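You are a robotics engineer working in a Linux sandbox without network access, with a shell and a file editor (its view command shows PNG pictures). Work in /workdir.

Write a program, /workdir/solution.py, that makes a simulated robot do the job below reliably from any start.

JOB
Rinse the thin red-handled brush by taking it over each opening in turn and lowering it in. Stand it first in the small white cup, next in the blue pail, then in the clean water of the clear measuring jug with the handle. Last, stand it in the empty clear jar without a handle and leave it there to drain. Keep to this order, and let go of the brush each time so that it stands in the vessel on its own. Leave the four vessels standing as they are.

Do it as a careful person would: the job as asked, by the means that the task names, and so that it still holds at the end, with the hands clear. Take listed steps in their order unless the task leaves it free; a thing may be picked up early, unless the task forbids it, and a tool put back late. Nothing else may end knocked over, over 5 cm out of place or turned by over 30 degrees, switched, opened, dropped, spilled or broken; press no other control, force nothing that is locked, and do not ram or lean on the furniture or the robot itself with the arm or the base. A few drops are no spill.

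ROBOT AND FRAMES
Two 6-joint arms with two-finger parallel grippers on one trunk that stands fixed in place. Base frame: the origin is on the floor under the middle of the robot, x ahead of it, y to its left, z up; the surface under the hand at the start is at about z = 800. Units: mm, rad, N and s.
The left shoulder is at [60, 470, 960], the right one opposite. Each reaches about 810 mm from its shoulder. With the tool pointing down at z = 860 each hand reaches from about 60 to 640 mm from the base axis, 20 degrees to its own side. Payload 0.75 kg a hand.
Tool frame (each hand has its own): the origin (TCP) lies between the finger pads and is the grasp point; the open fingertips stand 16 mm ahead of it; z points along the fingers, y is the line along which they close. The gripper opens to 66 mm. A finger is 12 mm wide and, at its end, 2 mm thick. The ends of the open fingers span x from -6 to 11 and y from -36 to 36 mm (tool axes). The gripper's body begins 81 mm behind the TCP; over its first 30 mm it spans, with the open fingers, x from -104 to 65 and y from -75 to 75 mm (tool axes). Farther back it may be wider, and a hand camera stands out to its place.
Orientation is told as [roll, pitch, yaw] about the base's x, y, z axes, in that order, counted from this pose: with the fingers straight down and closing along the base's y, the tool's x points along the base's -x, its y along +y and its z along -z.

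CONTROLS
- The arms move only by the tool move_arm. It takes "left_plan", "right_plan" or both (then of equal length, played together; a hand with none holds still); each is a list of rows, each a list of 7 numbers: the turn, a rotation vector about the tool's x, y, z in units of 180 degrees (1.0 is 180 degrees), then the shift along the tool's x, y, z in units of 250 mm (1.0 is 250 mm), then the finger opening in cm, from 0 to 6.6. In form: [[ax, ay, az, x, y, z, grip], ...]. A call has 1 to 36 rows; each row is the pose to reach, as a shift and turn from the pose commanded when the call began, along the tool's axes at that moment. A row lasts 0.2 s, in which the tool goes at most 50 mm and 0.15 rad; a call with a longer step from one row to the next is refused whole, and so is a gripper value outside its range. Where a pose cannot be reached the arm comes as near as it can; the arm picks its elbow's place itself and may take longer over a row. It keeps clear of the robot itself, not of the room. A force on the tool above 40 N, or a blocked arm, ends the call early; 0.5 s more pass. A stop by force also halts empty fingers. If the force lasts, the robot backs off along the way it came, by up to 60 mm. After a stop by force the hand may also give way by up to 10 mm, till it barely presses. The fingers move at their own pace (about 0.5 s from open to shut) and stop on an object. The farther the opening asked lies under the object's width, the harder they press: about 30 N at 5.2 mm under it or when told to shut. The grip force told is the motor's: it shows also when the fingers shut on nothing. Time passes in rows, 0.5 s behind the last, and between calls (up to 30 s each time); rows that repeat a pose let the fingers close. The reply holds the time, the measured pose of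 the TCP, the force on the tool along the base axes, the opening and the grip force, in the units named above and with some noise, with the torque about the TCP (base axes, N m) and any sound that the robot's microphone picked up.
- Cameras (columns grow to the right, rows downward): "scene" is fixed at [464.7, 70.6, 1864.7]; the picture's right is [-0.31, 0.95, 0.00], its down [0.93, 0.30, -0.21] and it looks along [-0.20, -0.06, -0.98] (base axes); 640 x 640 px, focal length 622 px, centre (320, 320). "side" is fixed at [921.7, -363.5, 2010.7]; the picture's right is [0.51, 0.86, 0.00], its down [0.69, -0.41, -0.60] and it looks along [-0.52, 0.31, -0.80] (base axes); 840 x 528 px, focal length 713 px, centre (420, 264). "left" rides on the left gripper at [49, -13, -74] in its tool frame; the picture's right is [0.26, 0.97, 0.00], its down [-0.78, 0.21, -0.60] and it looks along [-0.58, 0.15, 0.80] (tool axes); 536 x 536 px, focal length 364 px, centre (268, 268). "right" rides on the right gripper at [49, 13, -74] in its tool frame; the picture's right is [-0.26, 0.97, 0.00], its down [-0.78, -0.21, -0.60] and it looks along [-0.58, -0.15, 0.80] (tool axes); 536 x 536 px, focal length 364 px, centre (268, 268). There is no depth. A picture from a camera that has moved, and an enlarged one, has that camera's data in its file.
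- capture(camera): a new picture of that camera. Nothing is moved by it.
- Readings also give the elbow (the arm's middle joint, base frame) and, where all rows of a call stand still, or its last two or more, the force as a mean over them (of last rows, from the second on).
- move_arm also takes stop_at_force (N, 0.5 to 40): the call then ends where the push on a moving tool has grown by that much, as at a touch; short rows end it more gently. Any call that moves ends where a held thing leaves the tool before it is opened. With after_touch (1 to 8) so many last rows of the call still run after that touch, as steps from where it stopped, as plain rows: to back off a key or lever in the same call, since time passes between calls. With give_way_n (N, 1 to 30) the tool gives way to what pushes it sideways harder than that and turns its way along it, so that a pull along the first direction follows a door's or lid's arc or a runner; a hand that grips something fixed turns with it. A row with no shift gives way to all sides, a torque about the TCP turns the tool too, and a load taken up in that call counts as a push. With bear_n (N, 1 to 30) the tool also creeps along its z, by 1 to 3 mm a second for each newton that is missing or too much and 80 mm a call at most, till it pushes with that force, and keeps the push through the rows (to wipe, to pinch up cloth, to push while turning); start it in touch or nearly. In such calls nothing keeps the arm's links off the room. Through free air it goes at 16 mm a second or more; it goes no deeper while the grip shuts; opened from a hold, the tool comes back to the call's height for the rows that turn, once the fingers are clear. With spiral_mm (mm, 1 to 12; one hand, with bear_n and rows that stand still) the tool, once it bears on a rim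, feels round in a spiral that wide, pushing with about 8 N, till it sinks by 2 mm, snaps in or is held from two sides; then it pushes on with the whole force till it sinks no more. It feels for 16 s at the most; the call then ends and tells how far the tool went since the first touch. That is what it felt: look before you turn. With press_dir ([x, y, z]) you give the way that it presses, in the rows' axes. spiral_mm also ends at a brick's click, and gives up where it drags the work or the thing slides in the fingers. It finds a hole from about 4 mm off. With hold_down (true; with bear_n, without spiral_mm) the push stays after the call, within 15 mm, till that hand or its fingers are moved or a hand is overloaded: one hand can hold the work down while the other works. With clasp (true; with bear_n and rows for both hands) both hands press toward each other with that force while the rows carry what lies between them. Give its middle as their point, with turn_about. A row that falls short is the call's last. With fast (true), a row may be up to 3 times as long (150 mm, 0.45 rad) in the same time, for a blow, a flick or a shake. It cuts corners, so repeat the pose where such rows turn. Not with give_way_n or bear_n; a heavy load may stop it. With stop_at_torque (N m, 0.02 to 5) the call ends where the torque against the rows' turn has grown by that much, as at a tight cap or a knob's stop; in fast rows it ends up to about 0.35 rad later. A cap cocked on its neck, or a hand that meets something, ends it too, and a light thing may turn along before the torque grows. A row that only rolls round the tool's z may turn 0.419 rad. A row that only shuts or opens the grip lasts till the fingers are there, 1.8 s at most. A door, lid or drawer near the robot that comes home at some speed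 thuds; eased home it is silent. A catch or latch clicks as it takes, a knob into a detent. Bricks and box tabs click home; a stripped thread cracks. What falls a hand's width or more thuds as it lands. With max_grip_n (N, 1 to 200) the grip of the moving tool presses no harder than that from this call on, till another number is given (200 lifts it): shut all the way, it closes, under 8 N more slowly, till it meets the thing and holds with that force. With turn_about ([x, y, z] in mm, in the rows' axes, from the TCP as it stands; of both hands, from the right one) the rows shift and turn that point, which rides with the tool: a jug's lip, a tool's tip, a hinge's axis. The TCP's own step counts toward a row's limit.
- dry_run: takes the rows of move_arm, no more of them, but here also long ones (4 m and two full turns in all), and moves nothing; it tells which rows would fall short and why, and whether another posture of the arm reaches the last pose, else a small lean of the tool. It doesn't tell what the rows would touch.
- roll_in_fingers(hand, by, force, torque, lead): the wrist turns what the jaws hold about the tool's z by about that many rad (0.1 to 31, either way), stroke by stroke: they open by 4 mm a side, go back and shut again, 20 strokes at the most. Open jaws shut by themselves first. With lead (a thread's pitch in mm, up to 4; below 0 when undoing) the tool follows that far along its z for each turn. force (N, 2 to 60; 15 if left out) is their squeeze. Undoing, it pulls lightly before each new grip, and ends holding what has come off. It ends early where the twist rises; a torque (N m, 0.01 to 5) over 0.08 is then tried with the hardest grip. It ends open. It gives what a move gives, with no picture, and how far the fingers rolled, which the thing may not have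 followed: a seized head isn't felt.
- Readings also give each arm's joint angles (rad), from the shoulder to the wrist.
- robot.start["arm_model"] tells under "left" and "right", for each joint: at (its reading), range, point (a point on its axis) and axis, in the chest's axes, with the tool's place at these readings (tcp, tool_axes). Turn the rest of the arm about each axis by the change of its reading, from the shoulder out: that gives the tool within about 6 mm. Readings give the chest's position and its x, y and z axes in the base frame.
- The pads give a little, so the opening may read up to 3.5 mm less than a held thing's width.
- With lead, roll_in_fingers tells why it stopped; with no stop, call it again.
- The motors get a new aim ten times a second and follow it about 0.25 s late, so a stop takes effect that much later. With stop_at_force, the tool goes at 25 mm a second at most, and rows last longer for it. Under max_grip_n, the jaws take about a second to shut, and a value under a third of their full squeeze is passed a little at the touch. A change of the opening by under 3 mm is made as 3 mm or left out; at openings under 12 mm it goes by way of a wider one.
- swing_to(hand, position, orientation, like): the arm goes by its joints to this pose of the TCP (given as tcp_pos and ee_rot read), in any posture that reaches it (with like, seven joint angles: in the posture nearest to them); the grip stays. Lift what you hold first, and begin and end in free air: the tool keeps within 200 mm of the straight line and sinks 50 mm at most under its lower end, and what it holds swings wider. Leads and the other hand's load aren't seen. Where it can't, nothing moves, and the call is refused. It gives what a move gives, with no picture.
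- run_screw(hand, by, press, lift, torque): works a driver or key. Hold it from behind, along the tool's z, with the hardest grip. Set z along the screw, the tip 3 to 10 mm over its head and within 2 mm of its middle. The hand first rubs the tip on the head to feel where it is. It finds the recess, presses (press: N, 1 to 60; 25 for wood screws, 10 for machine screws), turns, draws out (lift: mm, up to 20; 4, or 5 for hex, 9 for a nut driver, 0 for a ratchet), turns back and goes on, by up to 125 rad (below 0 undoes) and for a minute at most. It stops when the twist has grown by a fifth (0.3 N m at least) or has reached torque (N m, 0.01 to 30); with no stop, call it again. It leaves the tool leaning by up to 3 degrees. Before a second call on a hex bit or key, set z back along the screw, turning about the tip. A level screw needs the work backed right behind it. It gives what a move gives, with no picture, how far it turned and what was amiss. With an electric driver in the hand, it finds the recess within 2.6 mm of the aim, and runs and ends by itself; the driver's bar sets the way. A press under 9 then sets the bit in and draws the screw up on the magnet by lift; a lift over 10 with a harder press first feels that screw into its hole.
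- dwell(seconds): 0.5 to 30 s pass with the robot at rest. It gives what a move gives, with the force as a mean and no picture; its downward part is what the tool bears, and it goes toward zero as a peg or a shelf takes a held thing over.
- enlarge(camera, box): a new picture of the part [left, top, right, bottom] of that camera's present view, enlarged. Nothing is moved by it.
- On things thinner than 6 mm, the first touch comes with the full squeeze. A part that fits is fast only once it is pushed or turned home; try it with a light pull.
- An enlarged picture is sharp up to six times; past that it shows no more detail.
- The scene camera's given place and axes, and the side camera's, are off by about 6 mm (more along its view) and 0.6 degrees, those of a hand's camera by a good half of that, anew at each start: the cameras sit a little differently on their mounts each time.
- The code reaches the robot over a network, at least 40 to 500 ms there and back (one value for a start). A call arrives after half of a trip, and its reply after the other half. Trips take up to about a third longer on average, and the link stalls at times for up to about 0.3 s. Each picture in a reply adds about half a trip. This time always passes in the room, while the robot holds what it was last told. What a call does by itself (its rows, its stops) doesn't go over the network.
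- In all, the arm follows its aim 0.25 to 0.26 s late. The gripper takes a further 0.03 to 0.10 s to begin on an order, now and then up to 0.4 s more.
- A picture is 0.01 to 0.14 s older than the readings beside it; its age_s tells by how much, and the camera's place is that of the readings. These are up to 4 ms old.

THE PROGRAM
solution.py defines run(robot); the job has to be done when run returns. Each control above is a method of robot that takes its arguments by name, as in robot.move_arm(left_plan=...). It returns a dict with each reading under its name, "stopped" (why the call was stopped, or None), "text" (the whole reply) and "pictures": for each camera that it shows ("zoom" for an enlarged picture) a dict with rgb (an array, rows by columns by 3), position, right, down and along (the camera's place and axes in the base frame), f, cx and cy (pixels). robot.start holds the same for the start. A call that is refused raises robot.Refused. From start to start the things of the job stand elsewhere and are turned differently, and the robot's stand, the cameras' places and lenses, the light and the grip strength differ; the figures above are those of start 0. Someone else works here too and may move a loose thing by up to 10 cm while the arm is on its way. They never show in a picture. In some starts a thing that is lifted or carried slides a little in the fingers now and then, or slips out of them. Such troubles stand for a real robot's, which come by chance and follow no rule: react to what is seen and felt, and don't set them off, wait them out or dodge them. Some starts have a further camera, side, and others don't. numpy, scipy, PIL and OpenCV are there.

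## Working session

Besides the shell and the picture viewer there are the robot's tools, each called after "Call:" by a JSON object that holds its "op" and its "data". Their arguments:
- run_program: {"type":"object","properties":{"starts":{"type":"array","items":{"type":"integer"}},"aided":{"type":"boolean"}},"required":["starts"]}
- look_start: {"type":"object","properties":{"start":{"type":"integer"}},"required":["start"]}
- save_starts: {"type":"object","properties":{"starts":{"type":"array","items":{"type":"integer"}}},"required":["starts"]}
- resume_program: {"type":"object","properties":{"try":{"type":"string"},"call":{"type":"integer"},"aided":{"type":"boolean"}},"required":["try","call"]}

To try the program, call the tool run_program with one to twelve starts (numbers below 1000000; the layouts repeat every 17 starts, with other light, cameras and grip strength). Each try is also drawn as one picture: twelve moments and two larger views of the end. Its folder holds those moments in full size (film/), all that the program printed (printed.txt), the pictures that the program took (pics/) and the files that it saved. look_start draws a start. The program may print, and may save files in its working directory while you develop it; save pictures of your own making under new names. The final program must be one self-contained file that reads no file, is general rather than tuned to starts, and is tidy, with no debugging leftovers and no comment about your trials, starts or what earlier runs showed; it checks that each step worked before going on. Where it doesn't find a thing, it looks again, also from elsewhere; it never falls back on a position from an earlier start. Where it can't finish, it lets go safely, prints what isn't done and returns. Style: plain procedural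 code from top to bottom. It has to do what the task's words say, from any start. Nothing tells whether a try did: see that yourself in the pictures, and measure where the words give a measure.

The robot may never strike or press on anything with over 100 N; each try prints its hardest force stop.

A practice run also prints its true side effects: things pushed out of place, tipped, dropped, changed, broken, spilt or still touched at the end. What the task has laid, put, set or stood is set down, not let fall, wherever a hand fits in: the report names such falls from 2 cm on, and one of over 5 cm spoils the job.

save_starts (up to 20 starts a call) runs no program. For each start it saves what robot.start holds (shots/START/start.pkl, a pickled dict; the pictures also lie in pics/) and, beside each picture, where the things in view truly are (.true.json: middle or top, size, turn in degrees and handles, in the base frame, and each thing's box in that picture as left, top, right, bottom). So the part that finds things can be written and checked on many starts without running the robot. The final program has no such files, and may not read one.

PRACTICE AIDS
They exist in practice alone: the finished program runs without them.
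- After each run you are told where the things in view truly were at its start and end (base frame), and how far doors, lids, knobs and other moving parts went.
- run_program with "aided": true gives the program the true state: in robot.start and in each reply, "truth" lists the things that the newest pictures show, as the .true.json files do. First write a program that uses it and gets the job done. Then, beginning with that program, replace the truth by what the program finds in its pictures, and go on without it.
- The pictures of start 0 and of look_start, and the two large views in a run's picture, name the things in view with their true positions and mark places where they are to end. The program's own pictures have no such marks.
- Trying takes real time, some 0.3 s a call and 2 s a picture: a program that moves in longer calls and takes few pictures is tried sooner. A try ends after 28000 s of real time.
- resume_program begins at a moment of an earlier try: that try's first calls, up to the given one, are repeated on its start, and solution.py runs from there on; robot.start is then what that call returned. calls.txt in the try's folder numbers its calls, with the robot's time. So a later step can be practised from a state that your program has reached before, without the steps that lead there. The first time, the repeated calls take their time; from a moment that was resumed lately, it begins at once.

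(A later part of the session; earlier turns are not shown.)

View /workdir/dev/a.png

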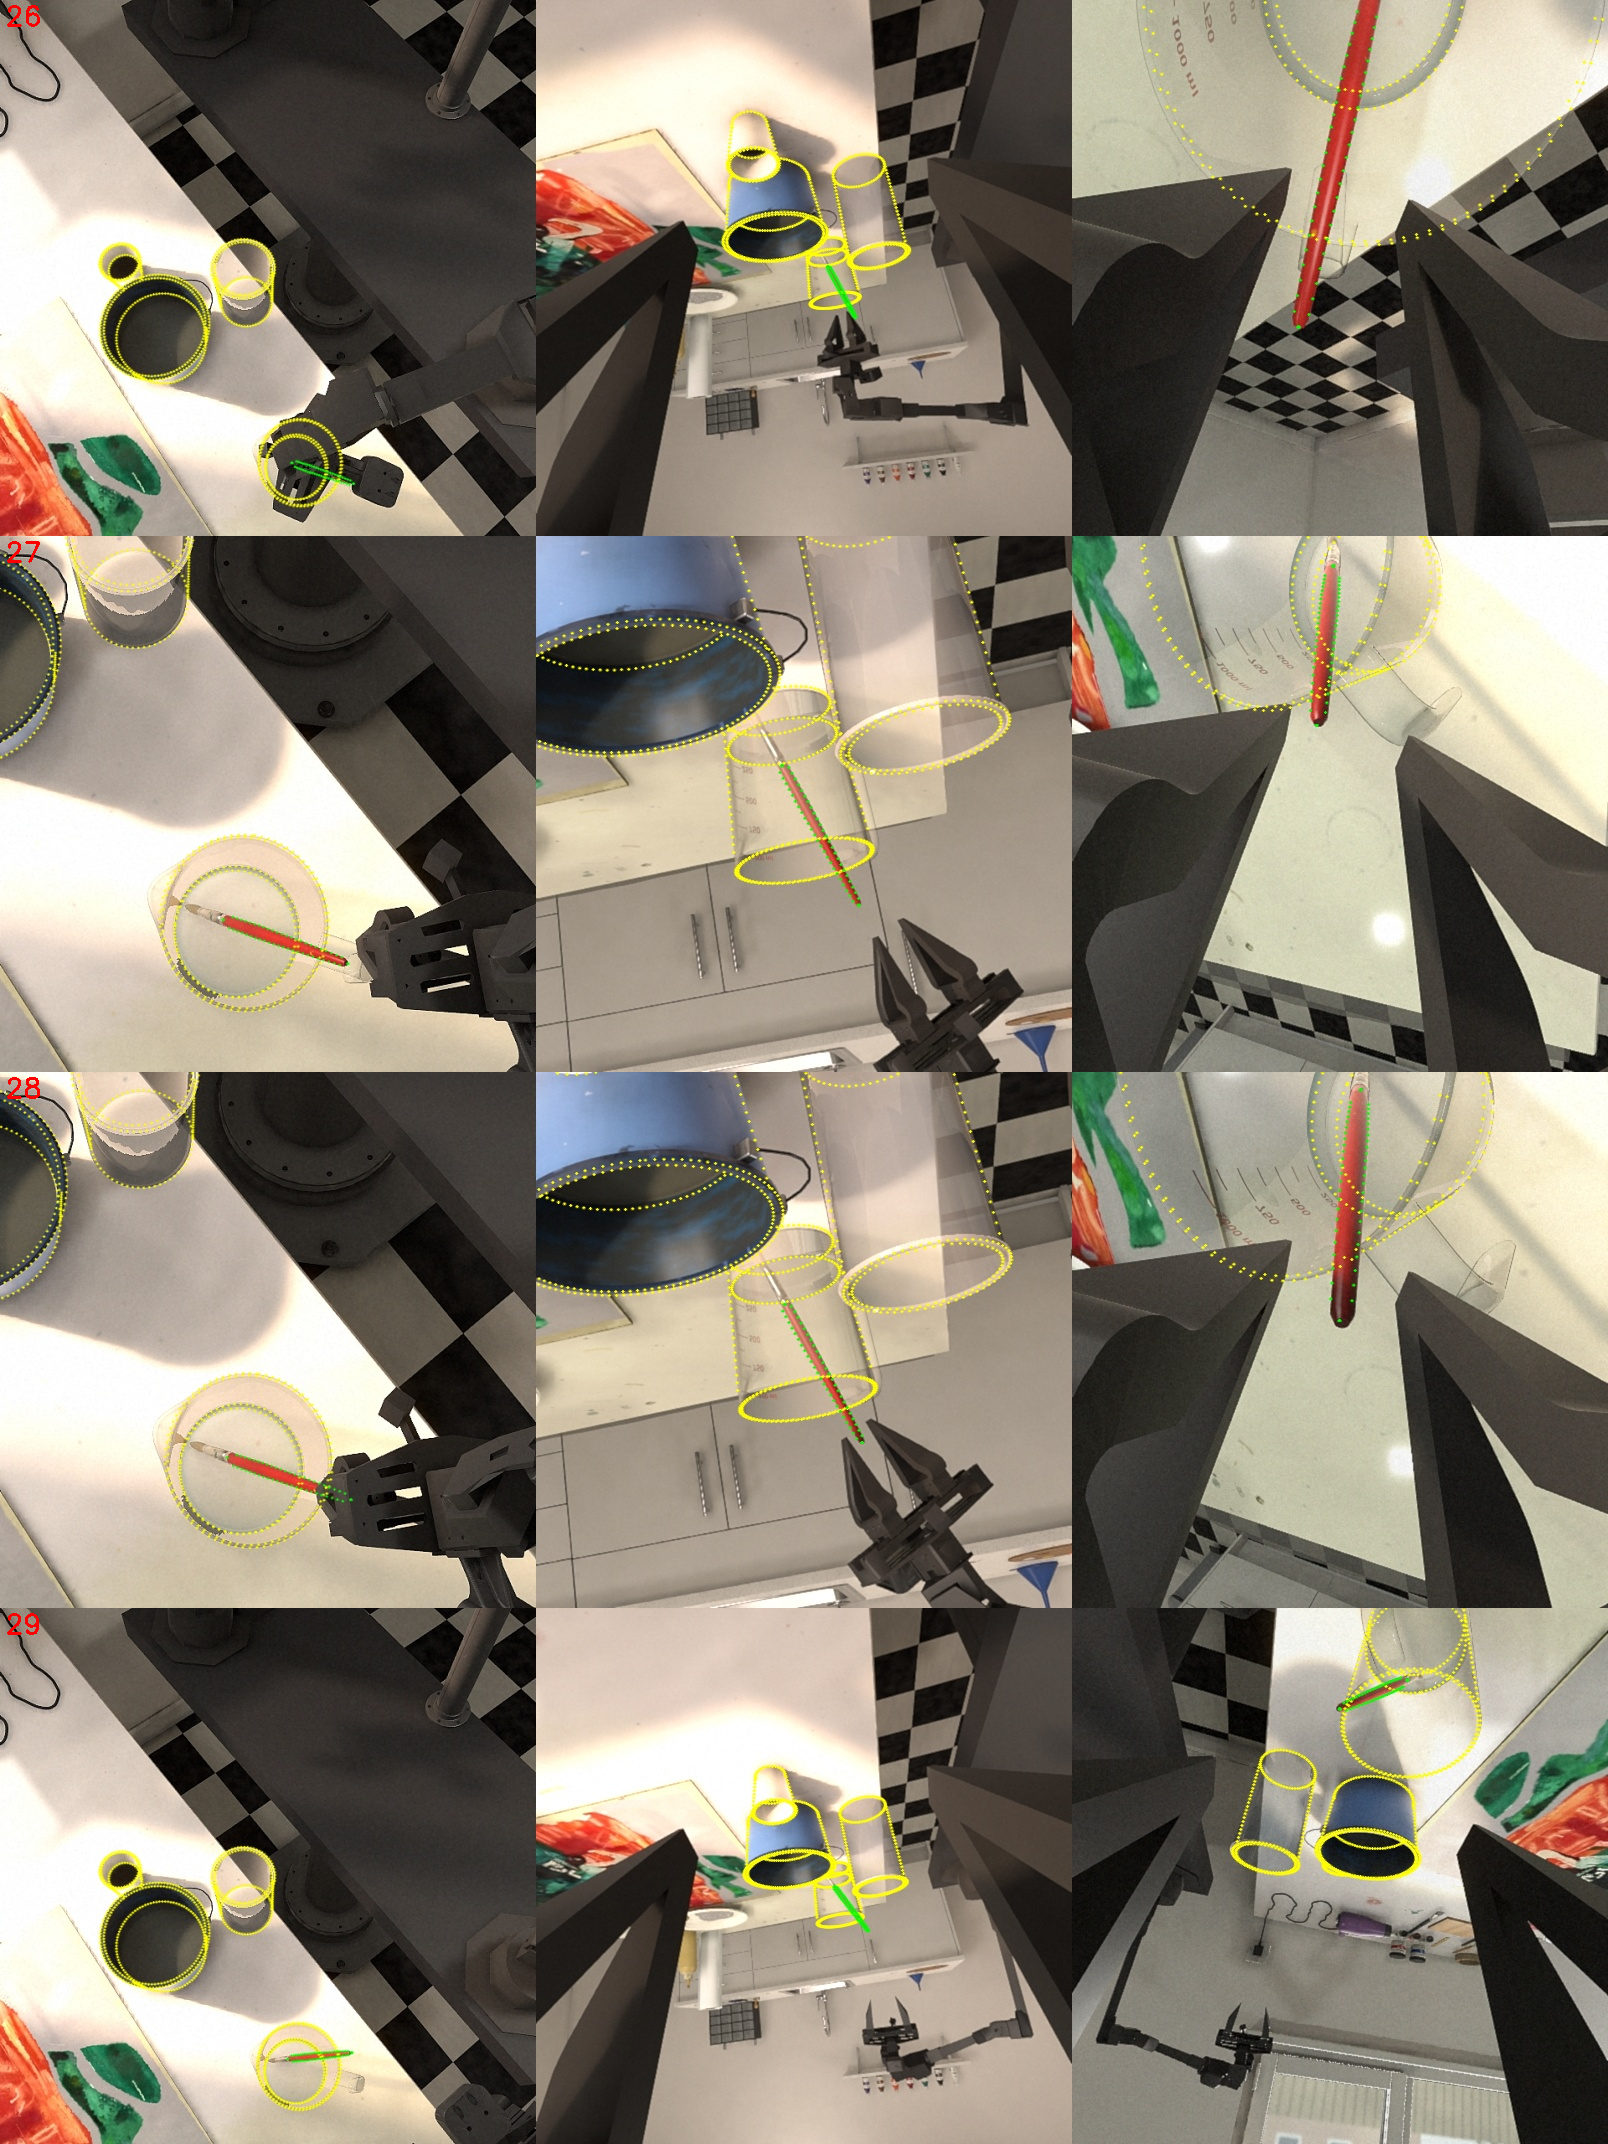

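```bash
cd /workdir; wc -l src/*; cat mk.sh; cat src/a_head.py src/b_kin.py
```

```text
   49 src/a_head.py
  292 src/b_kin.py
  124 src/c_plan.py
  493 src/d_see.py
  158 src/e_job.py
 1116 total
cd /workdir
cat src/a_head.py src/b_kin.py src/d_see.py src/c_plan.py src/e_job.py > dev/clean.py
if [ "$1" = clean ]; then cp dev/clean.py solution.py; else cat dev/clean.py dev/foot.py > solution.py; fi
python -m pyflakes dev/clean.py 2>/dev/null; wc -l solution.py
import cv2
import numpy as np
from scipy.ndimage import map_coordinates, maximum_filter
from scipy.optimize import least_squares
from scipy.spatial import cKDTree
from scipy.spatial.transform import Rotation

TABLE = 800.0
UP = np.array([0.0, 0.0, 1.0])
TOOL_DOWN = np.diag([-1.0, 1.0, -1.0])
HANDS = ("right", "left")
OTHER = {"right": "left", "left": "right"}
SIDE = {"right": 1, "left": -1}

# Heights above the table and radii in mm. "water" and "ears" (handle, wire loop) are (height, radius);
# "corner" is how far from the middle of the floor the bristles of a leaning brush come to rest.
VESSELS = {
    "cup": dict(height=71, inner=32.6, outer=35.3, foot=25, water=(35, 27.8), ears=None, corner=19, clear=False),
    "pail": dict(height=112, inner=81.3, outer=87.2, foot=72, water=(52, 74.8), ears=(98, 115), corner=65, clear=False),
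    "jug": dict(height=145, inner=58.2, outer=60, foot=49.5, water=(31, 49.7), ears=(130, 100), corner=44, clear=True),
    "jar": dict(height=170, inner=44.5, outer=49.5, foot=46.5, water=None, ears=None, corner=40, clear=True),
}
ORDER = ("cup", "pail", "jug", "jar")
FLOOR = TABLE + 2.5
LYING = TABLE + 4.7
WORK_AREA = np.array([[190.0, 660.0], [-480.0, 500.0]])
BRUSH_SUPPORT = 20
VESSEL_EVIDENCE = 0.35

# The brush, measured from the butt of its handle.
BRUSH_LENGTH = 210.0
HANDLE_LENGTH = 145.0
PROFILE = ([0, 4, 33, 57, 87, 105, 145, 195, 210], [2.3, 2.65, 3.5, 4.0, 4.5, 4.8, 4.3, 3.6, 0.5])

WIDE, AJAR = 66.0, 30.0
STANDOFF = 65.0
HOVER = 38.0
FINGER_X = 3.0
FINGER_CORNERS = np.array([[8.3, 0.2, 17.6], [-2.1, 0.1, 17.6], [13.9, 16.5, -14], [-12.9, 3.0, -14],
                           [10, 4, 20], [21, 0, -62], [21, 45, -58], [12, 45, -40], [-20, 0, -70], [-20, 45, -70]])
JOINT_LOW = np.array([-2.9, -1.6, 0.55, -2.9, 0.2, -2.9])
JOINT_HIGH = np.array([2.9, 1.15, 2.9, 2.9, 2.12, 2.9])

# Choices for the planner. A pinch is a station along the brush and the angle between brush and fingers;
# a stance is the azimuth of the lean, the gap left to the rim and the roll of the hand round the brush.
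LYING_PINCHES = ([20, 45, 70, 95, 115], [-80, -68, -55, 55, 68, 80])
STANDING_PINCHES = ([10, 20, 35, 55, 75], [-75, -55, -35, -15, 15, 35, 55, 75])
ROLLS = np.radians(np.arange(0, 360, 15))
STANCES = np.array([(azimuth, gap, roll) for azimuth in ROLLS for gap in (6, 18, 32) for roll in ROLLS])


# ---------------------------------------------------------------- geometry and kinematics

def unit(v):
    return v / (np.linalg.norm(v, axis=-1, keepdims=True) + 1e-12)


def turn(axis, angle):
    """Rotation matrices about the y (1) or z (2) axis for an array of angles."""
    angle = np.asarray(angle, float)
    R = np.zeros(angle.shape + (3, 3))
    i, j = (axis + 1) % 3, (axis + 2) % 3
    R[..., axis, axis] = 1
    R[..., i, i] = R[..., j, j] = np.cos(angle)
    R[..., j, i] = np.sin(angle)
    R[..., i, j] = -np.sin(angle)
    return R


def rotate(R, v):
    return np.einsum("...ij,...j->...i", R, v)


def from_rotvec(w):
    return Rotation.from_rotvec(w).as_matrix()


def to_rotvec(R):
    return Rotation.from_matrix(R).as_rotvec()


def attitude(azimuth, lean, roll):
    """A frame whose z points down along a rod that leans towards the azimuth."""
    return turn(2, azimuth) @ turn(1, lean) @ turn(2, roll) @ np.diag([1.0, -1.0, -1.0])


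def lean_of(axis):
    return np.arctan2(-axis[..., 1], -axis[..., 0]), np.arccos(np.clip(-axis[..., 2], -1, 1))


def brush_radius(s):
    return np.interp(s, *PROFILE)


def make_arm(start, hand):
    model = start["arm_model"][hand]
    shoulder, elbow, wrist = np.array(model["point"])[[1, 3, 5]]
    bend = np.arccos(unit(elbow - shoulder) @ unit(wrist - elbow))
    arm = dict(name=hand, shoulder=shoulder + start["chest position"], upper=np.linalg.norm(elbow - shoulder),
               fore=np.linalg.norm(wrist - elbow), tool=np.linalg.norm(model["tcp"] - wrist),
               crank=model["at"][3] - bend, signs=np.array([SIDE[hand], 1, 1, SIDE[hand], 1, SIDE[hand]]),
               shift=np.zeros(3), twist=np.eye(3), errors=[], unsure=2.8, seen_at=np.zeros(6), bias=np.zeros((2, 6)), opening=WIDE, held=None, mount=None)
    note_readings(arm, start)
    arm["command"] = arm["q"] - joint_lag(arm, arm["q"]).mean(0)
    return arm


def note_readings(arm, reply):
    hand = arm["name"]
    arm["p"] = np.array(reply[hand + "_tcp_pos"], float)
    arm["R"] = Rotation.from_euler("xyz", reply[hand + "_ee_rot"]).as_matrix() @ TOOL_DOWN
    arm["q"] = np.delete(reply[hand + "_joint angles"], 2) * arm["signs"]
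    arm["width"] = reply[hand + "_gripper_width"]
    if not has_grip(arm):
        arm["held"] = None


def has_grip(arm):
    return 1.5 < arm["width"] < 13


def forward(arm, q):
    """Tool position, tool axes and elbow position as the motors would read them."""
    base = turn(2, q[..., 0])
    elbow = arm["shoulder"] + arm["upper"] * (base @ turn(1, q[..., 1] + arm["crank"]))[..., 2]
    forearm = base @ turn(1, q[..., 1] + q[..., 2])
    R = forearm @ turn(2, q[..., 3]) @ turn(1, q[..., 4]) @ turn(2, q[..., 5])
    return elbow + arm["fore"] * forearm[..., 2] + arm["tool"] * R[..., 2], R, elbow


def true_pose(arm, q=None):
    """Where the tool really is, by the last correction that its camera gave."""
    p, R = (arm["p"], arm["R"]) if q is None else forward(arm, q)[:2]
    return p + arm["shift"], arm["twist"] @ R


def error_map(arm):
    """How offsets in the joints, and a shift of the whole arm, shift and twist the tool in the present posture."""
    p, R, _ = forward(arm, arm["q"] + 1e-3 * np.eye(7, 6, -1))
    return np.c_[1e3 * np.c_[p[1:] - p[0], to_rotvec(R[1:] @ R[0].T)].T, np.eye(6, 3)]


def tool_error(arm):
    return np.r_[arm["shift"], to_rotvec(arm["twist"])]


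def usual_error(arm):
    """The shift and twist to be expected in the present posture, from those that were seen well in other postures."""
    rows = [np.eye(9, 10) / np.repeat([0.015, 0.045, 7], 3)[:, None]] + [e / np.repeat([2.5, 0.012], 3)[:, None] for e in arm["errors"]]
    rows = np.vstack(rows)
    return error_map(arm) @ np.linalg.lstsq(rows[:, :-1], rows[:, -1], rcond=None)[0]


def inverse(arm, p, R):
    """Joint angles that really bring the tool to p, R; out of reach, the elbow comes out straight."""
    R = arm["twist"].T @ R
    w = p - arm["shift"] - arm["tool"] * R[..., 2] - arm["shoulder"]
    a, b = arm["upper"], arm["fore"]
    bend = np.arccos(np.clip(((w * w).sum(-1) - a * a - b * b) / (2 * a * b), -1, 1))
    waist = np.arctan2(w[..., 1], w[..., 0])
    upper = np.arctan2(np.hypot(w[..., 0], w[..., 1]), w[..., 2]) - np.arctan2(b * np.sin(bend), a + b * np.cos(bend))
    M = np.swapaxes(turn(2, waist) @ turn(1, upper + bend), -1, -2) @ R
    return np.stack([waist, upper - arm["crank"], bend + arm["crank"], np.arctan2(M[..., 1, 2], M[..., 0, 2]),
                     np.arccos(np.clip(M[..., 2, 2], -1, 1)), np.arctan2(M[..., 2, 1], -M[..., 2, 0])], -1)


def joint_room(q):
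    return np.minimum(q - JOINT_LOW, JOINT_HIGH - q).min(-1)


def gripper_balls(opening):
    """Balls (x, y, z, radius) in tool axes that cover the fingers, and those that cover the rest of the hand."""
    fingers = [(FINGER_X + sx * x, sy * (opening / 2 + r * 0.8), z, r) for sx in (-1, 1) for sy in (-1, 1)
               for x, z, r in ((3, 14, 3), (4, 7, 3.5), (6, -1, 4.5), (9, -14, 6), (13, -30, 8), (17, -54, 13))]
    body = [(0, y, -96, 26) for y in (-58, -29, 0, 29, 58)]
    body += [(0, 0, -128, 36), (0, 0, -165, 36), (0, 0, -200, 42), (-48, 0, -118, 20),
             (-86, -8, -107, 32), (-86, 8, -107, 32), (55, -12, -81, 17), (55, 12, -81, 17)]
    return np.array(fingers, float), np.array(body, float)


def gap_to_segment(r, z, a, b):
    dr, dz = b[0] - a[0], b[1] - a[1]
    t = np.clip(((r - a[0]) * dr + (z - a[1]) * dz) / (dr * dr + dz * dz), 0, 1)
    return np.hypot(r - a[0] - t * dr, z - a[1] - t * dz)


def gap_to_vessels(places, P):
    """Distance from points to the nearest wall or handle of any vessel."""
    gap = np.full(P.shape[:-1], 500.0)
    for name, xy in places.items():
        v = VESSELS[name]
        r, z = np.hypot(P[..., 0] - xy[0], P[..., 1] - xy[1]), P[..., 2] - TABLE
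        wall = (v["outer"] - v["inner"]) / 2
        gap = np.minimum(gap, gap_to_segment(r, z, (v["foot"], 0), (v["inner"] + wall, v["height"] - wall)) - wall)
        if v["ears"]:
            gap = np.minimum(gap, gap_to_segment(r, z, (v["outer"], v["ears"][0]), v["ears"][::-1]) - 3)
    return gap


def gap_to_furniture(P):
    """Height of points above the table, or above the plate that carries the arms."""
    return np.minimum(P[..., 2] - TABLE, np.maximum(P[..., 0] - 215, P[..., 2] - 860))


def arm_balls(arm, q, opening):
    """Centres and radii of the balls that cover fingers, hand and forearm, and which belong to the fingers."""
    fingers, body = gripper_balls(opening)
    balls = np.vstack([fingers, body])
    p, R = true_pose(arm, q)
    P = p[..., None, :] + balls[:, :3] @ np.swapaxes(R, -1, -2)
    wrist, elbow = (p - arm["tool"] * R[..., 2])[..., None, :], forward(arm, q)[2][..., None, :]
    forearm = wrist + (elbow - wrist) * np.linspace(0.15, 1, 6)[:, None]
    return np.concatenate([P, forearm], -2), np.r_[balls[:, 3], [40] * 6], np.arange(len(balls) + 6) < len(fingers)


def brush_points(butt, axis, count=22):
    return butt[..., None, :] + axis[..., None, :] * np.linspace(0, BRUSH_LENGTH, count)[:, None]


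def tip_of(brush):
    return brush[0] + BRUSH_LENGTH * brush[1]


def held_brush(arm, q=None):
    p, R = true_pose(arm, q)
    return p + rotate(R, arm["held"][0]), rotate(R, arm["held"][1])


# ---------------------------------------------------------------- moving

def joint_lag(arm, q):
    """Where each sticky joint comes to rest, relative to its command, after turning forwards and backwards."""
    return arm["bias"] + [[-0.003, 0.002, -0.001, -0.003, -0.003, -0.005],
                          [0.003, 0.027 + 0.018 * max(q[1], -0.2), 0.014, 0.005, 0.004, 0.003]]


def move_rows(robot, arm, rows):
    """Returns whether the arm got through all the rows."""
    try:
        reply = robot.move_arm(**{arm["name"] + "_plan": rows})
    except robot.Refused as refusal:
        print("A move was refused:", refusal)
        return False
    note_readings(arm, reply)
    if reply["stopped"]:
        arm["command"] = arm["q"] - joint_lag(arm, arm["q"]).mean(0)
    return not reply["stopped"]


def follow(robot, arm, waypoints, step, free=True):
    """Leads the joints through the waypoints, ahead of their lag, and learns that lag from a move in free air."""
    q, way, commands = arm["q"], np.zeros(6), [arm["command"]]
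    for goal in waypoints:
        turning = np.abs(goal - q) > 0.0012
        way, q = np.where(turning, np.sign(goal - q), way), np.where(turning, goal, q)
        forwards, backwards = q - joint_lag(arm, q)
        command = np.where(turning, np.where(way > 0, forwards, backwards), np.clip(commands[-1], backwards, forwards))
        p, R, _ = forward(arm, np.linspace(commands[-1], command, 17))
        length = np.linalg.norm(np.diff(p, axis=0), axis=1).max() * 16
        angle = np.linalg.norm(to_rotvec(np.swapaxes(R[:-1], 1, 2) @ R[1:]), axis=1).max() * 16
        commands += list(np.linspace(commands[-1], command, int(max(length / step, angle / min(0.13, step / 200))) + 2)[1:])
    commands[-1:] = [commands[-1] + share * (commands[-2] - commands[-1]) for share in (0.35, 0.08, 0, 0)]
    for first in range(0, len(commands) - 1, 22):
        part = np.array(commands[first:first + 23])
        p, R, _ = forward(arm, part)
        rows = np.c_[to_rotvec(R[0].T @ R[1:]) / np.pi, (p[1:] - p[0]) @ R[0] / 250, [arm["opening"] / 10] * len(p[1:])]
        if not move_rows(robot, arm, rows.tolist()):
            return False
        arm["command"] = part[-1]
    if free:
        bias = arm["bias"] + 0.8 * np.clip(arm["q"] - q, -0.015, 0.015) * [way > 0, way < 0]
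        arm.update(command=arm["command"] + bias.mean(0), bias=bias - bias.mean(0))
    return True


def slide_to(robot, arm, p, R, step=12.0, free=True):
    """Moves the tool along a straight line to a true pose."""
    p0, R0 = true_pose(arm)
    w = to_rotvec(R0.T @ R)
    t = np.linspace(0, 1, int(max(np.linalg.norm(p - p0) / 18, np.linalg.norm(w) / 0.09)) + 2)[1:, None]
    return follow(robot, arm, inverse(arm, p0 + (p - p0) * t, R0 @ from_rotvec(w * t)), step, free)


def settle_at(robot, arm, p, R):
    """Slides to a true pose, and goes on correcting while the readings show the tool short of it."""
    for _ in range(3):
        if not slide_to(robot, arm, p, R):
            return False
        if np.linalg.norm(true_pose(arm)[0] - p) < 1.5:
            break
    return True


def feel_down(robot, arm, p, R):
    """Sinks in small steps through a pose near the table until the tool is held up, and takes the load off again."""
    for height in np.arange(12, -16, -3):
        before = true_pose(arm)[0][2]
        moved = slide_to(robot, arm, p + height * UP, R, free=False)
        now = true_pose(arm)[0][2]
        if not moved or (before - now < 1.2 and now > p[2] + height + 2.5):
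            break
    p, R = true_pose(arm)
    return slide_to(robot, arm, p + UP, R, free=False)


def set_fingers(robot, arm, opening):
    arm["opening"] = opening
    return any(move_rows(robot, arm, [[0, 0, 0, 0, 0, 0, opening / 10]]) for _ in range(3))


def route_margin(world, arm, route):
    """How much more free space than needed there is along a route; less is needed near its ends."""
    q = np.vstack([np.linspace(a, b, 25) for a, b in zip(route, route[1:])])
    P, radii, _ = arm_balls(arm, q, arm["opening"])
    gap = (np.minimum(gap_to_vessels(world["places"], P), gap_to_furniture(P)) - radii).min(-1)
    if arm["held"] is not None:
        B = brush_points(*held_brush(arm, q))
        gap = np.minimum(gap, np.minimum(gap_to_vessels(world["places"], B), gap_to_furniture(B)).min(-1) - 4)
    elif world["brush"] is not None:
        B = brush_points(*world["brush"], 12)
        gap = np.minimum(gap, (np.linalg.norm(P[:, :, None] - B, axis=-1).min(-1) - radii).min(-1))
    other = world["arms"][OTHER[arm["name"]]]
    Q, other_radii, _ = arm_balls(other, other["q"], other["opening"])
    gap = np.minimum(gap, (np.linalg.norm(P[:, :, None] - Q, axis=-1) - other_radii - radii[:, None]).min((1, 2)) - 30)
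    ramp = 3 * np.arange(len(q)) - 2
    return (gap - np.minimum(np.minimum(gap[0] + ramp, gap[-1] + ramp[::-1]), 40)).min()


def travel(robot, world, arm, goal):
    """Goes to a posture by the lowest route that keeps clear of everything."""
    routes = [[arm["q"], goal]]
    for lift in (0.06, 0.12, 0.2, 0.3, 0.45, 0.6):
        raised = np.array([0, -lift, 0, 0, 0, 0])
        routes.append([arm["q"], (arm["q"] + goal) / 2 + raised, goal])
        routes.append([arm["q"], arm["q"] + raised, goal + raised, goal])
    margins = []
    for route in routes:
        margins.append(route_margin(world, arm, route))
        if margins[-1] >= 0:
            break
    return follow(robot, arm, routes[int(np.argmax(margins))][1:], 35.0)
```

```bash
cd /workdir; cat src/c_plan.py
```

```text
# ---------------------------------------------------------------- planning

def pinch_hold(station, angle, depth):
    """Butt and axis, in tool axes, of a brush pinched at a station along it, at an angle to the fingers."""
    axis = np.array([np.sin(np.radians(angle)), 0, np.cos(np.radians(angle))])
    return np.array([FINGER_X, 0, depth]) - station * axis, axis


def tool_for(hold, tip, axis, roll):
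    """Tool pose that gives the held brush this tip and axis; roll turns the hand round the brush."""
    x = unit(np.cross([0, 1, 0], hold[1]))
    R = attitude(*lean_of(axis), roll) @ np.array([x, np.cross(hold[1], x), hold[1]])
    return tip - rotate(R, tip_of(hold)), R


def above(world, name):
    return np.r_[world["places"][name], TABLE + VESSELS[name]["height"] + HOVER]


def lifted_tip(world, brush, source):
    """Where the bristles go when the brush is taken up: over the vessel's middle, or up from the table."""
    return above(world, source) if source else tip_of(brush) + 110 * UP - 30 * brush[1]


def posture_cost(world, arm, hold, brush, roll, raised):
    """Cost of each way to stand by the brush, hold it and have it raised: high where space or joint range is short."""
    p, R = tool_for(hold, tip_of(brush), brush[1], roll)
    q = inverse(arm, np.stack([p, p - STANDOFF * R[..., 2], p + raised - tip_of(brush)]), R)
    room = joint_room(q).min(0)
    able = (room > 0.04) & (np.ptp(q, axis=0).max(-1) < 1.2)
    q, room, R = q[:, able], room[able], R[able]
    P, radii, fingers = arm_balls(arm, q, AJAR)
    gap = gap_to_vessels(world["places"], P) - radii
    gap = np.where(fingers, 3 * gap, np.minimum(gap, gap_to_furniture(P) - radii)).min((0, 2))
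    cost = np.full(able.shape, np.inf)
    cost[able] = (np.where(gap > 3, np.maximum(0, 30 - gap) / 9, np.inf) ** 2 + (np.maximum(0, 0.3 - room) / 0.12) ** 2
                  + (np.maximum(0, 0.95 - q[..., 2].min(0)) / 0.3) ** 2 + (np.maximum(0, 0.6 - q[..., 4].min(0)) / 0.25) ** 2
                  + 0.3 * q[0, :, 3] ** 2 + 2 * (1 + R[:, 2, 2]) ** 2 + 2 * R[:, 2, 1] ** 2)
    return cost


def stance(world, name, azimuth, gap):
    """The brush as it is let go: bristles near the corner of the floor, shaft a gap short of the rim."""
    return leaning_brush(world["places"], name, azimuth, VESSELS[name]["corner"] - 5, gap)


def placing_costs(world, arm, hold, name):
    """Cost of each of the stances in which the held brush may be stood in a vessel."""
    azimuth, gap, roll = STANCES.T
    brush = stance(world, name, azimuth, gap)
    resting = leaning_brush(world["places"], name, azimuth, VESSELS[name]["corner"])
    sinking = BRUSH_LENGTH / 2 * (resting[1][:, 2] - brush[1][:, 2])
    others = {other: xy for other, xy in world["places"].items() if other != name}
    crowding = np.maximum(0, 45 - gap_to_vessels(others, brush_points(*brush, 6)).min(-1))
    return posture_cost(world, arm, hold, brush, roll, above(world, name)) + (sinking / 8) ** 2 + (crowding / 10) ** 2


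def pick_options(world, brush, source, target, onward, lying=False):
    """For each hand and hold, the cost, by pose of the brush and roll, of taking it to the target and on from there."""
    options = []
    brush = brush[0][..., None, :], brush[1][..., None, :]
    for arm in world["arms"].values():
        for station, angle in grid(*(LYING_PINCHES if lying else STANDING_PINCHES)):
            hold = pinch_hold(station, angle, 15 if lying else 7)
            cost = posture_cost(world, arm, hold, brush, ROLLS, lifted_tip(world, brush, source))
            cost += (max(0, 44 - np.linalg.norm(brush_points(*hold) - arm["mount"][0], axis=1).min()) / 10) ** 2
            if lying:
                cost += ((station - 100) / 42) ** 2 + np.where(np.abs(np.sin(ROLLS)) < 0.01, 0, np.inf)
            else:
                cost += ((station - 55) / 26) ** 2
            if target and np.isfinite(cost).any():
                cost += (placing_costs(world, arm, hold, target) + onward).min()
            if np.isfinite(cost).any():
                options.append((cost, arm, hold))
    return options


def onward_costs(world, name):
    """Cost, for each of the stances in a vessel, of taking the brush on from there through the vessels that remain."""
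    if name not in ORDER[:-1]:
        return 0
    following = ORDER[ORDER.index(name) + 1]
    brush = leaning_brush(world["places"], name, ROLLS, VESSELS[name]["corner"])
    cost = np.full(len(ROLLS), 60.0)
    for option in pick_options(world, brush, name, following, onward_costs(world, following)):
        cost = np.minimum(cost, option[0].min(1))
    cost = np.minimum(cost - cost.min(), 20)
    return np.interp(STANCES[:, 0], ROLLS, 0.7 * cost + 0.15 * (np.roll(cost, 1) + np.roll(cost, -1)))


def plan_pick(world, target, onward):
    """The best hand, hold and roll for taking the brush to the target (or just for taking it up), or None."""
    brush = world["brush"]
    options = pick_options(world, brush, vessel_holding(world["places"], brush), target, onward, is_lying(brush))
    if not options:
        return None
    cost, arm, hold = min(options, key=lambda option: option[0].min())
    return arm, hold, ROLLS[cost.argmin()]


def plan_stance(world, arm, name, onward):
    """Azimuth, gap and roll of the best stance for the brush as it is held, or None."""
    azimuth, gap, roll = STANCES.T
    q = inverse(arm, *tool_for(arm["held"], above(world, name), stance(world, name, azimuth, gap)[1], roll))
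    cost = placing_costs(world, arm, arm["held"], name) + onward + 0.4 * np.abs(q - arm["q"]).sum(1)
    return STANCES[cost.argmin()] if np.isfinite(cost.min()) else None


def plan_lay_down(world, arm, name):
    """Tool pose that lays the held brush, as flat as may be, on a free part of the table near the named vessel."""
    spots = np.array(list(world["places"].values()))
    xs, ys = np.linspace(spots[:, 0].min(), spots[:, 0].max(), 6), np.arange(spots[:, 1].min() - 200, spots[:, 1].max() + 200, 40)
    x, y, azimuth, slope, roll = grid(xs, ys, ROLLS[::2], np.radians([0, 12, 25, 45]), [0, np.pi]).T
    axis = attitude(azimuth, np.pi / 2 - slope, 0)[..., 2]
    tip = np.c_[x, y, LYING + 0 * x] + BRUSH_LENGTH / 2 * axis * [1, 1, 0]
    brush = tip - BRUSH_LENGTH * axis, axis
    crowding = np.maximum(0, 80 - gap_to_vessels(world["places"], brush_points(*brush, 8)).min(-1))
    cost = np.minimum(posture_cost(world, arm, arm["held"], brush, roll, tip + 110 * UP), 1000)
    cost += (crowding / 10) ** 2 + 60 * slope + np.hypot(x - world["places"][name][0], y - world["places"][name][1]) / 100
    cost += 1000 * (gap_to_vessels(world["places"], tip * [1, 1, 0] + TABLE * UP) < 10)
    best = cost.argmin()
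    return tool_for(arm["held"], tip[best], axis[best], roll[best])
```

```bash
cd /workdir; cat src/e_job.py
```

```text
# ---------------------------------------------------------------- the job

def park(robot, world, arm, y=500.0, x=400.0):
    """Puts a hand aside, with its camera looking along the row of vessels."""
    if arm["held"] is None and arm["opening"] != WIDE:
        set_fingers(robot, arm, WIDE)
    side = -SIDE[arm["name"]]
    goal = inverse(arm, np.array([x, side * y, TABLE + 360]), attitude(side * np.pi / 2, 0.55, 0))
    if np.abs(goal - arm["q"]).max() > 0.15:
        travel(robot, world, arm, goal)


def survey(robot, world):
    """Finds the vessels and the brush with the hands out of the way, from other spots too if need be."""
    for y, x in ((500, 400), (380, 300), (330, 430), (560, 330)):
        for arm in world["arms"].values():
            park(robot, world, arm, y, x)
            if arm["mount"] is None:
                picture = robot.capture(camera=arm["name"])["pictures"][arm["name"]]
                arm["mount"] = calibrate_mount(robot.start, arm["name"], picture)
        look(robot, world)
        if expected_brush(world) is not None and len(world["seen"]) == len(ORDER):
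            break
    return expected_brush(world) is not None and len(world["places"]) == len(ORDER)


def let_go(robot, arm):
    """Opens the fingers and draws them back."""
    set_fingers(robot, arm, AJAR)
    p, R = true_pose(arm)
    slide_to(robot, arm, p - STANDOFF * R[:, 2], R, 18.0)


def pick(robot, world, arm, hold, roll):
    """Takes the brush up. Returns whether it is in the fingers."""
    source, lying = vessel_holding(world["places"], world["brush"]), is_lying(world["brush"])
    set_fingers(robot, arm, AJAR)
    p, R = tool_for(hold, tip_of(world["brush"]), world["brush"][1], roll)
    if not (travel(robot, world, arm, inverse(arm, p - STANDOFF * R[:, 2], R)) and look_closely(robot, world, source)):
        return False
    p, R = tool_for(hold, tip_of(world["brush"]), world["brush"][1], roll)
    there = settle_at(robot, arm, p - 22 * R[:, 2], R) and look_closely(robot, world)
    if there:
        p, R = tool_for(hold, tip_of(world["brush"]), world["brush"][1], roll)
        there = feel_down(robot, arm, p, R) if lying else settle_at(robot, arm, p, R)
    if there and set_fingers(robot, arm, 0) and has_grip(arm):
        arm["held"] = hold
        arm["shift"] = arm["shift"] + lying * (p - true_pose(arm)[0]) * UP
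        slide_to(robot, arm, p + 20 * UP, R)
        if arm["held"] is not None:
            slide_to(robot, arm, p + lifted_tip(world, world["brush"], source) - tip_of(world["brush"]), R, 16.0)
        look_closely(robot, world)
    if arm["held"] is None:
        let_go(robot, arm)
    return arm["held"] is not None


def lower(robot, world, arm, name, azimuth, gap, roll):
    """Lowers the brush from over the opening until its bristles are seen on the floor. Returns whether they are."""
    for height, leeway in ((VESSELS[name]["height"] + HOVER, None), (25, 4), (0, 4), (0, 8), (0, 12)):
        brush = stance(world, name, azimuth, gap)
        way = above(world, name) - tip_of(brush)
        p, R = tool_for(arm["held"], tip_of(brush) + way * min(1, height / way[2]), brush[1], roll)
        if not slide_to(robot, arm, p, R, free=height > 0) or (leeway and not look_closely(robot, world, name)):
            break
        if arm["held"] is None:
            break
        if leeway and vessel_holding(world["places"], world["brush"]) == name and tip_of(world["brush"])[2] < FLOOR + leeway:
            return True
    if arm["held"] is not None:
        p, R = true_pose(arm)
        slide_to(robot, arm, p + UP * max(0, above(world, name)[2] - tip_of(held_brush(arm))[2]), R)
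    return False


def stand(robot, world, arm, name, onward):
    """Carries the held brush over a vessel's opening, lowers it in and lets go. Returns whether it came to that."""
    surveyed = False
    for _ in range(7):
        choice = None if arm["held"] is None else plan_stance(world, arm, name, onward)
        if choice is None:
            break
        azimuth, gap, roll = choice
        pose = tool_for(arm["held"], above(world, name), stance(world, name, azimuth, gap)[1], roll)
        arrived = travel(robot, world, arm, inverse(arm, *pose))
        as_expected = look_closely(robot, world, name)
        if arm["held"] is None:
            break
        if world["brush"] is None or not (name in world["seen"] or surveyed):
            surveyed = survey(robot, world)
        elif arrived and as_expected and lower(robot, world, arm, name, *choice):
            let_go(robot, arm)
            world["brush"] = leaning_brush(world["places"], name, azimuth, VESSELS[name]["corner"])
            robot.dwell(seconds=2)
            look_closely(robot, world, name)
            return True
    return False


def lay_down(robot, world, arm, name):
    """Brings the held brush down on to the table."""
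    p, R = plan_lay_down(world, arm, name)
    travel(robot, world, arm, inverse(arm, p + 110 * UP, R))
    slide_to(robot, arm, p + 25 * UP, R)
    feel_down(robot, arm, p, R)


def transfer(robot, world, name):
    """Takes the brush to the named vessel. Where that cannot be done, it is set down anew where it came from.

    Returns whether it has been stood in the named vessel."""
    source = vessel_holding(world["places"], world["brush"])
    for target in (name, source, None):
        onward = onward_costs(world, target)
        plan = plan_pick(world, target, onward)
        if plan:
            break
    else:
        return False
    arm = plan[0]
    nearest = max(SIDE[arm["name"]] * y for y in (world["places"][name][1], world["brush"][0][1]))
    park(robot, world, world["arms"][OTHER[arm["name"]]], np.clip(nearest + 480, 300, 550))
    if not (look(robot, world) and pick(robot, world, *plan)):
        return False
    if target and stand(robot, world, arm, target, onward):
        return target == name
    if source and arm["held"] is not None and stand(robot, world, arm, source, onward_costs(world, source)):
        return False
    if arm["held"] is not None:
        lay_down(robot, world, arm, name)
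    let_go(robot, arm)
    return False


def rinse_in(robot, world, name):
    """Returns whether the brush has been seen standing on its own in the named vessel."""
    for _ in range(6):
        stood = transfer(robot, world, name)
        sure = stood and name != ORDER[-1] and vessel_holding(world["places"], world["brush"]) == name
        if not (sure or survey(robot, world)) or (stood and vessel_holding(world["places"], world["brush"]) == name):
            break
    return vessel_holding(world["places"], world["brush"]) == name


def run(robot):
    world = dict(places={}, seen=[], brush=None, scene=camera_pose(robot.start["pictures"]["scene"]),
                 arms={hand: make_arm(robot.start, hand) for hand in HANDS})
    if not survey(robot, world):
        missing = [name for name in ORDER if name not in world["places"]] + ["brush"] * (world["brush"] is None)
        print("Nothing done. Not found:", ", ".join(missing))
        return
    for step, name in enumerate(ORDER):
        if not rinse_in(robot, world, name):
            print("Not done: the brush has not been stood in the", ", ".join(ORDER[step:]))
            return
    print("Done: the brush has stood in the cup, the pail and the jug, and is left in the jar.")
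```

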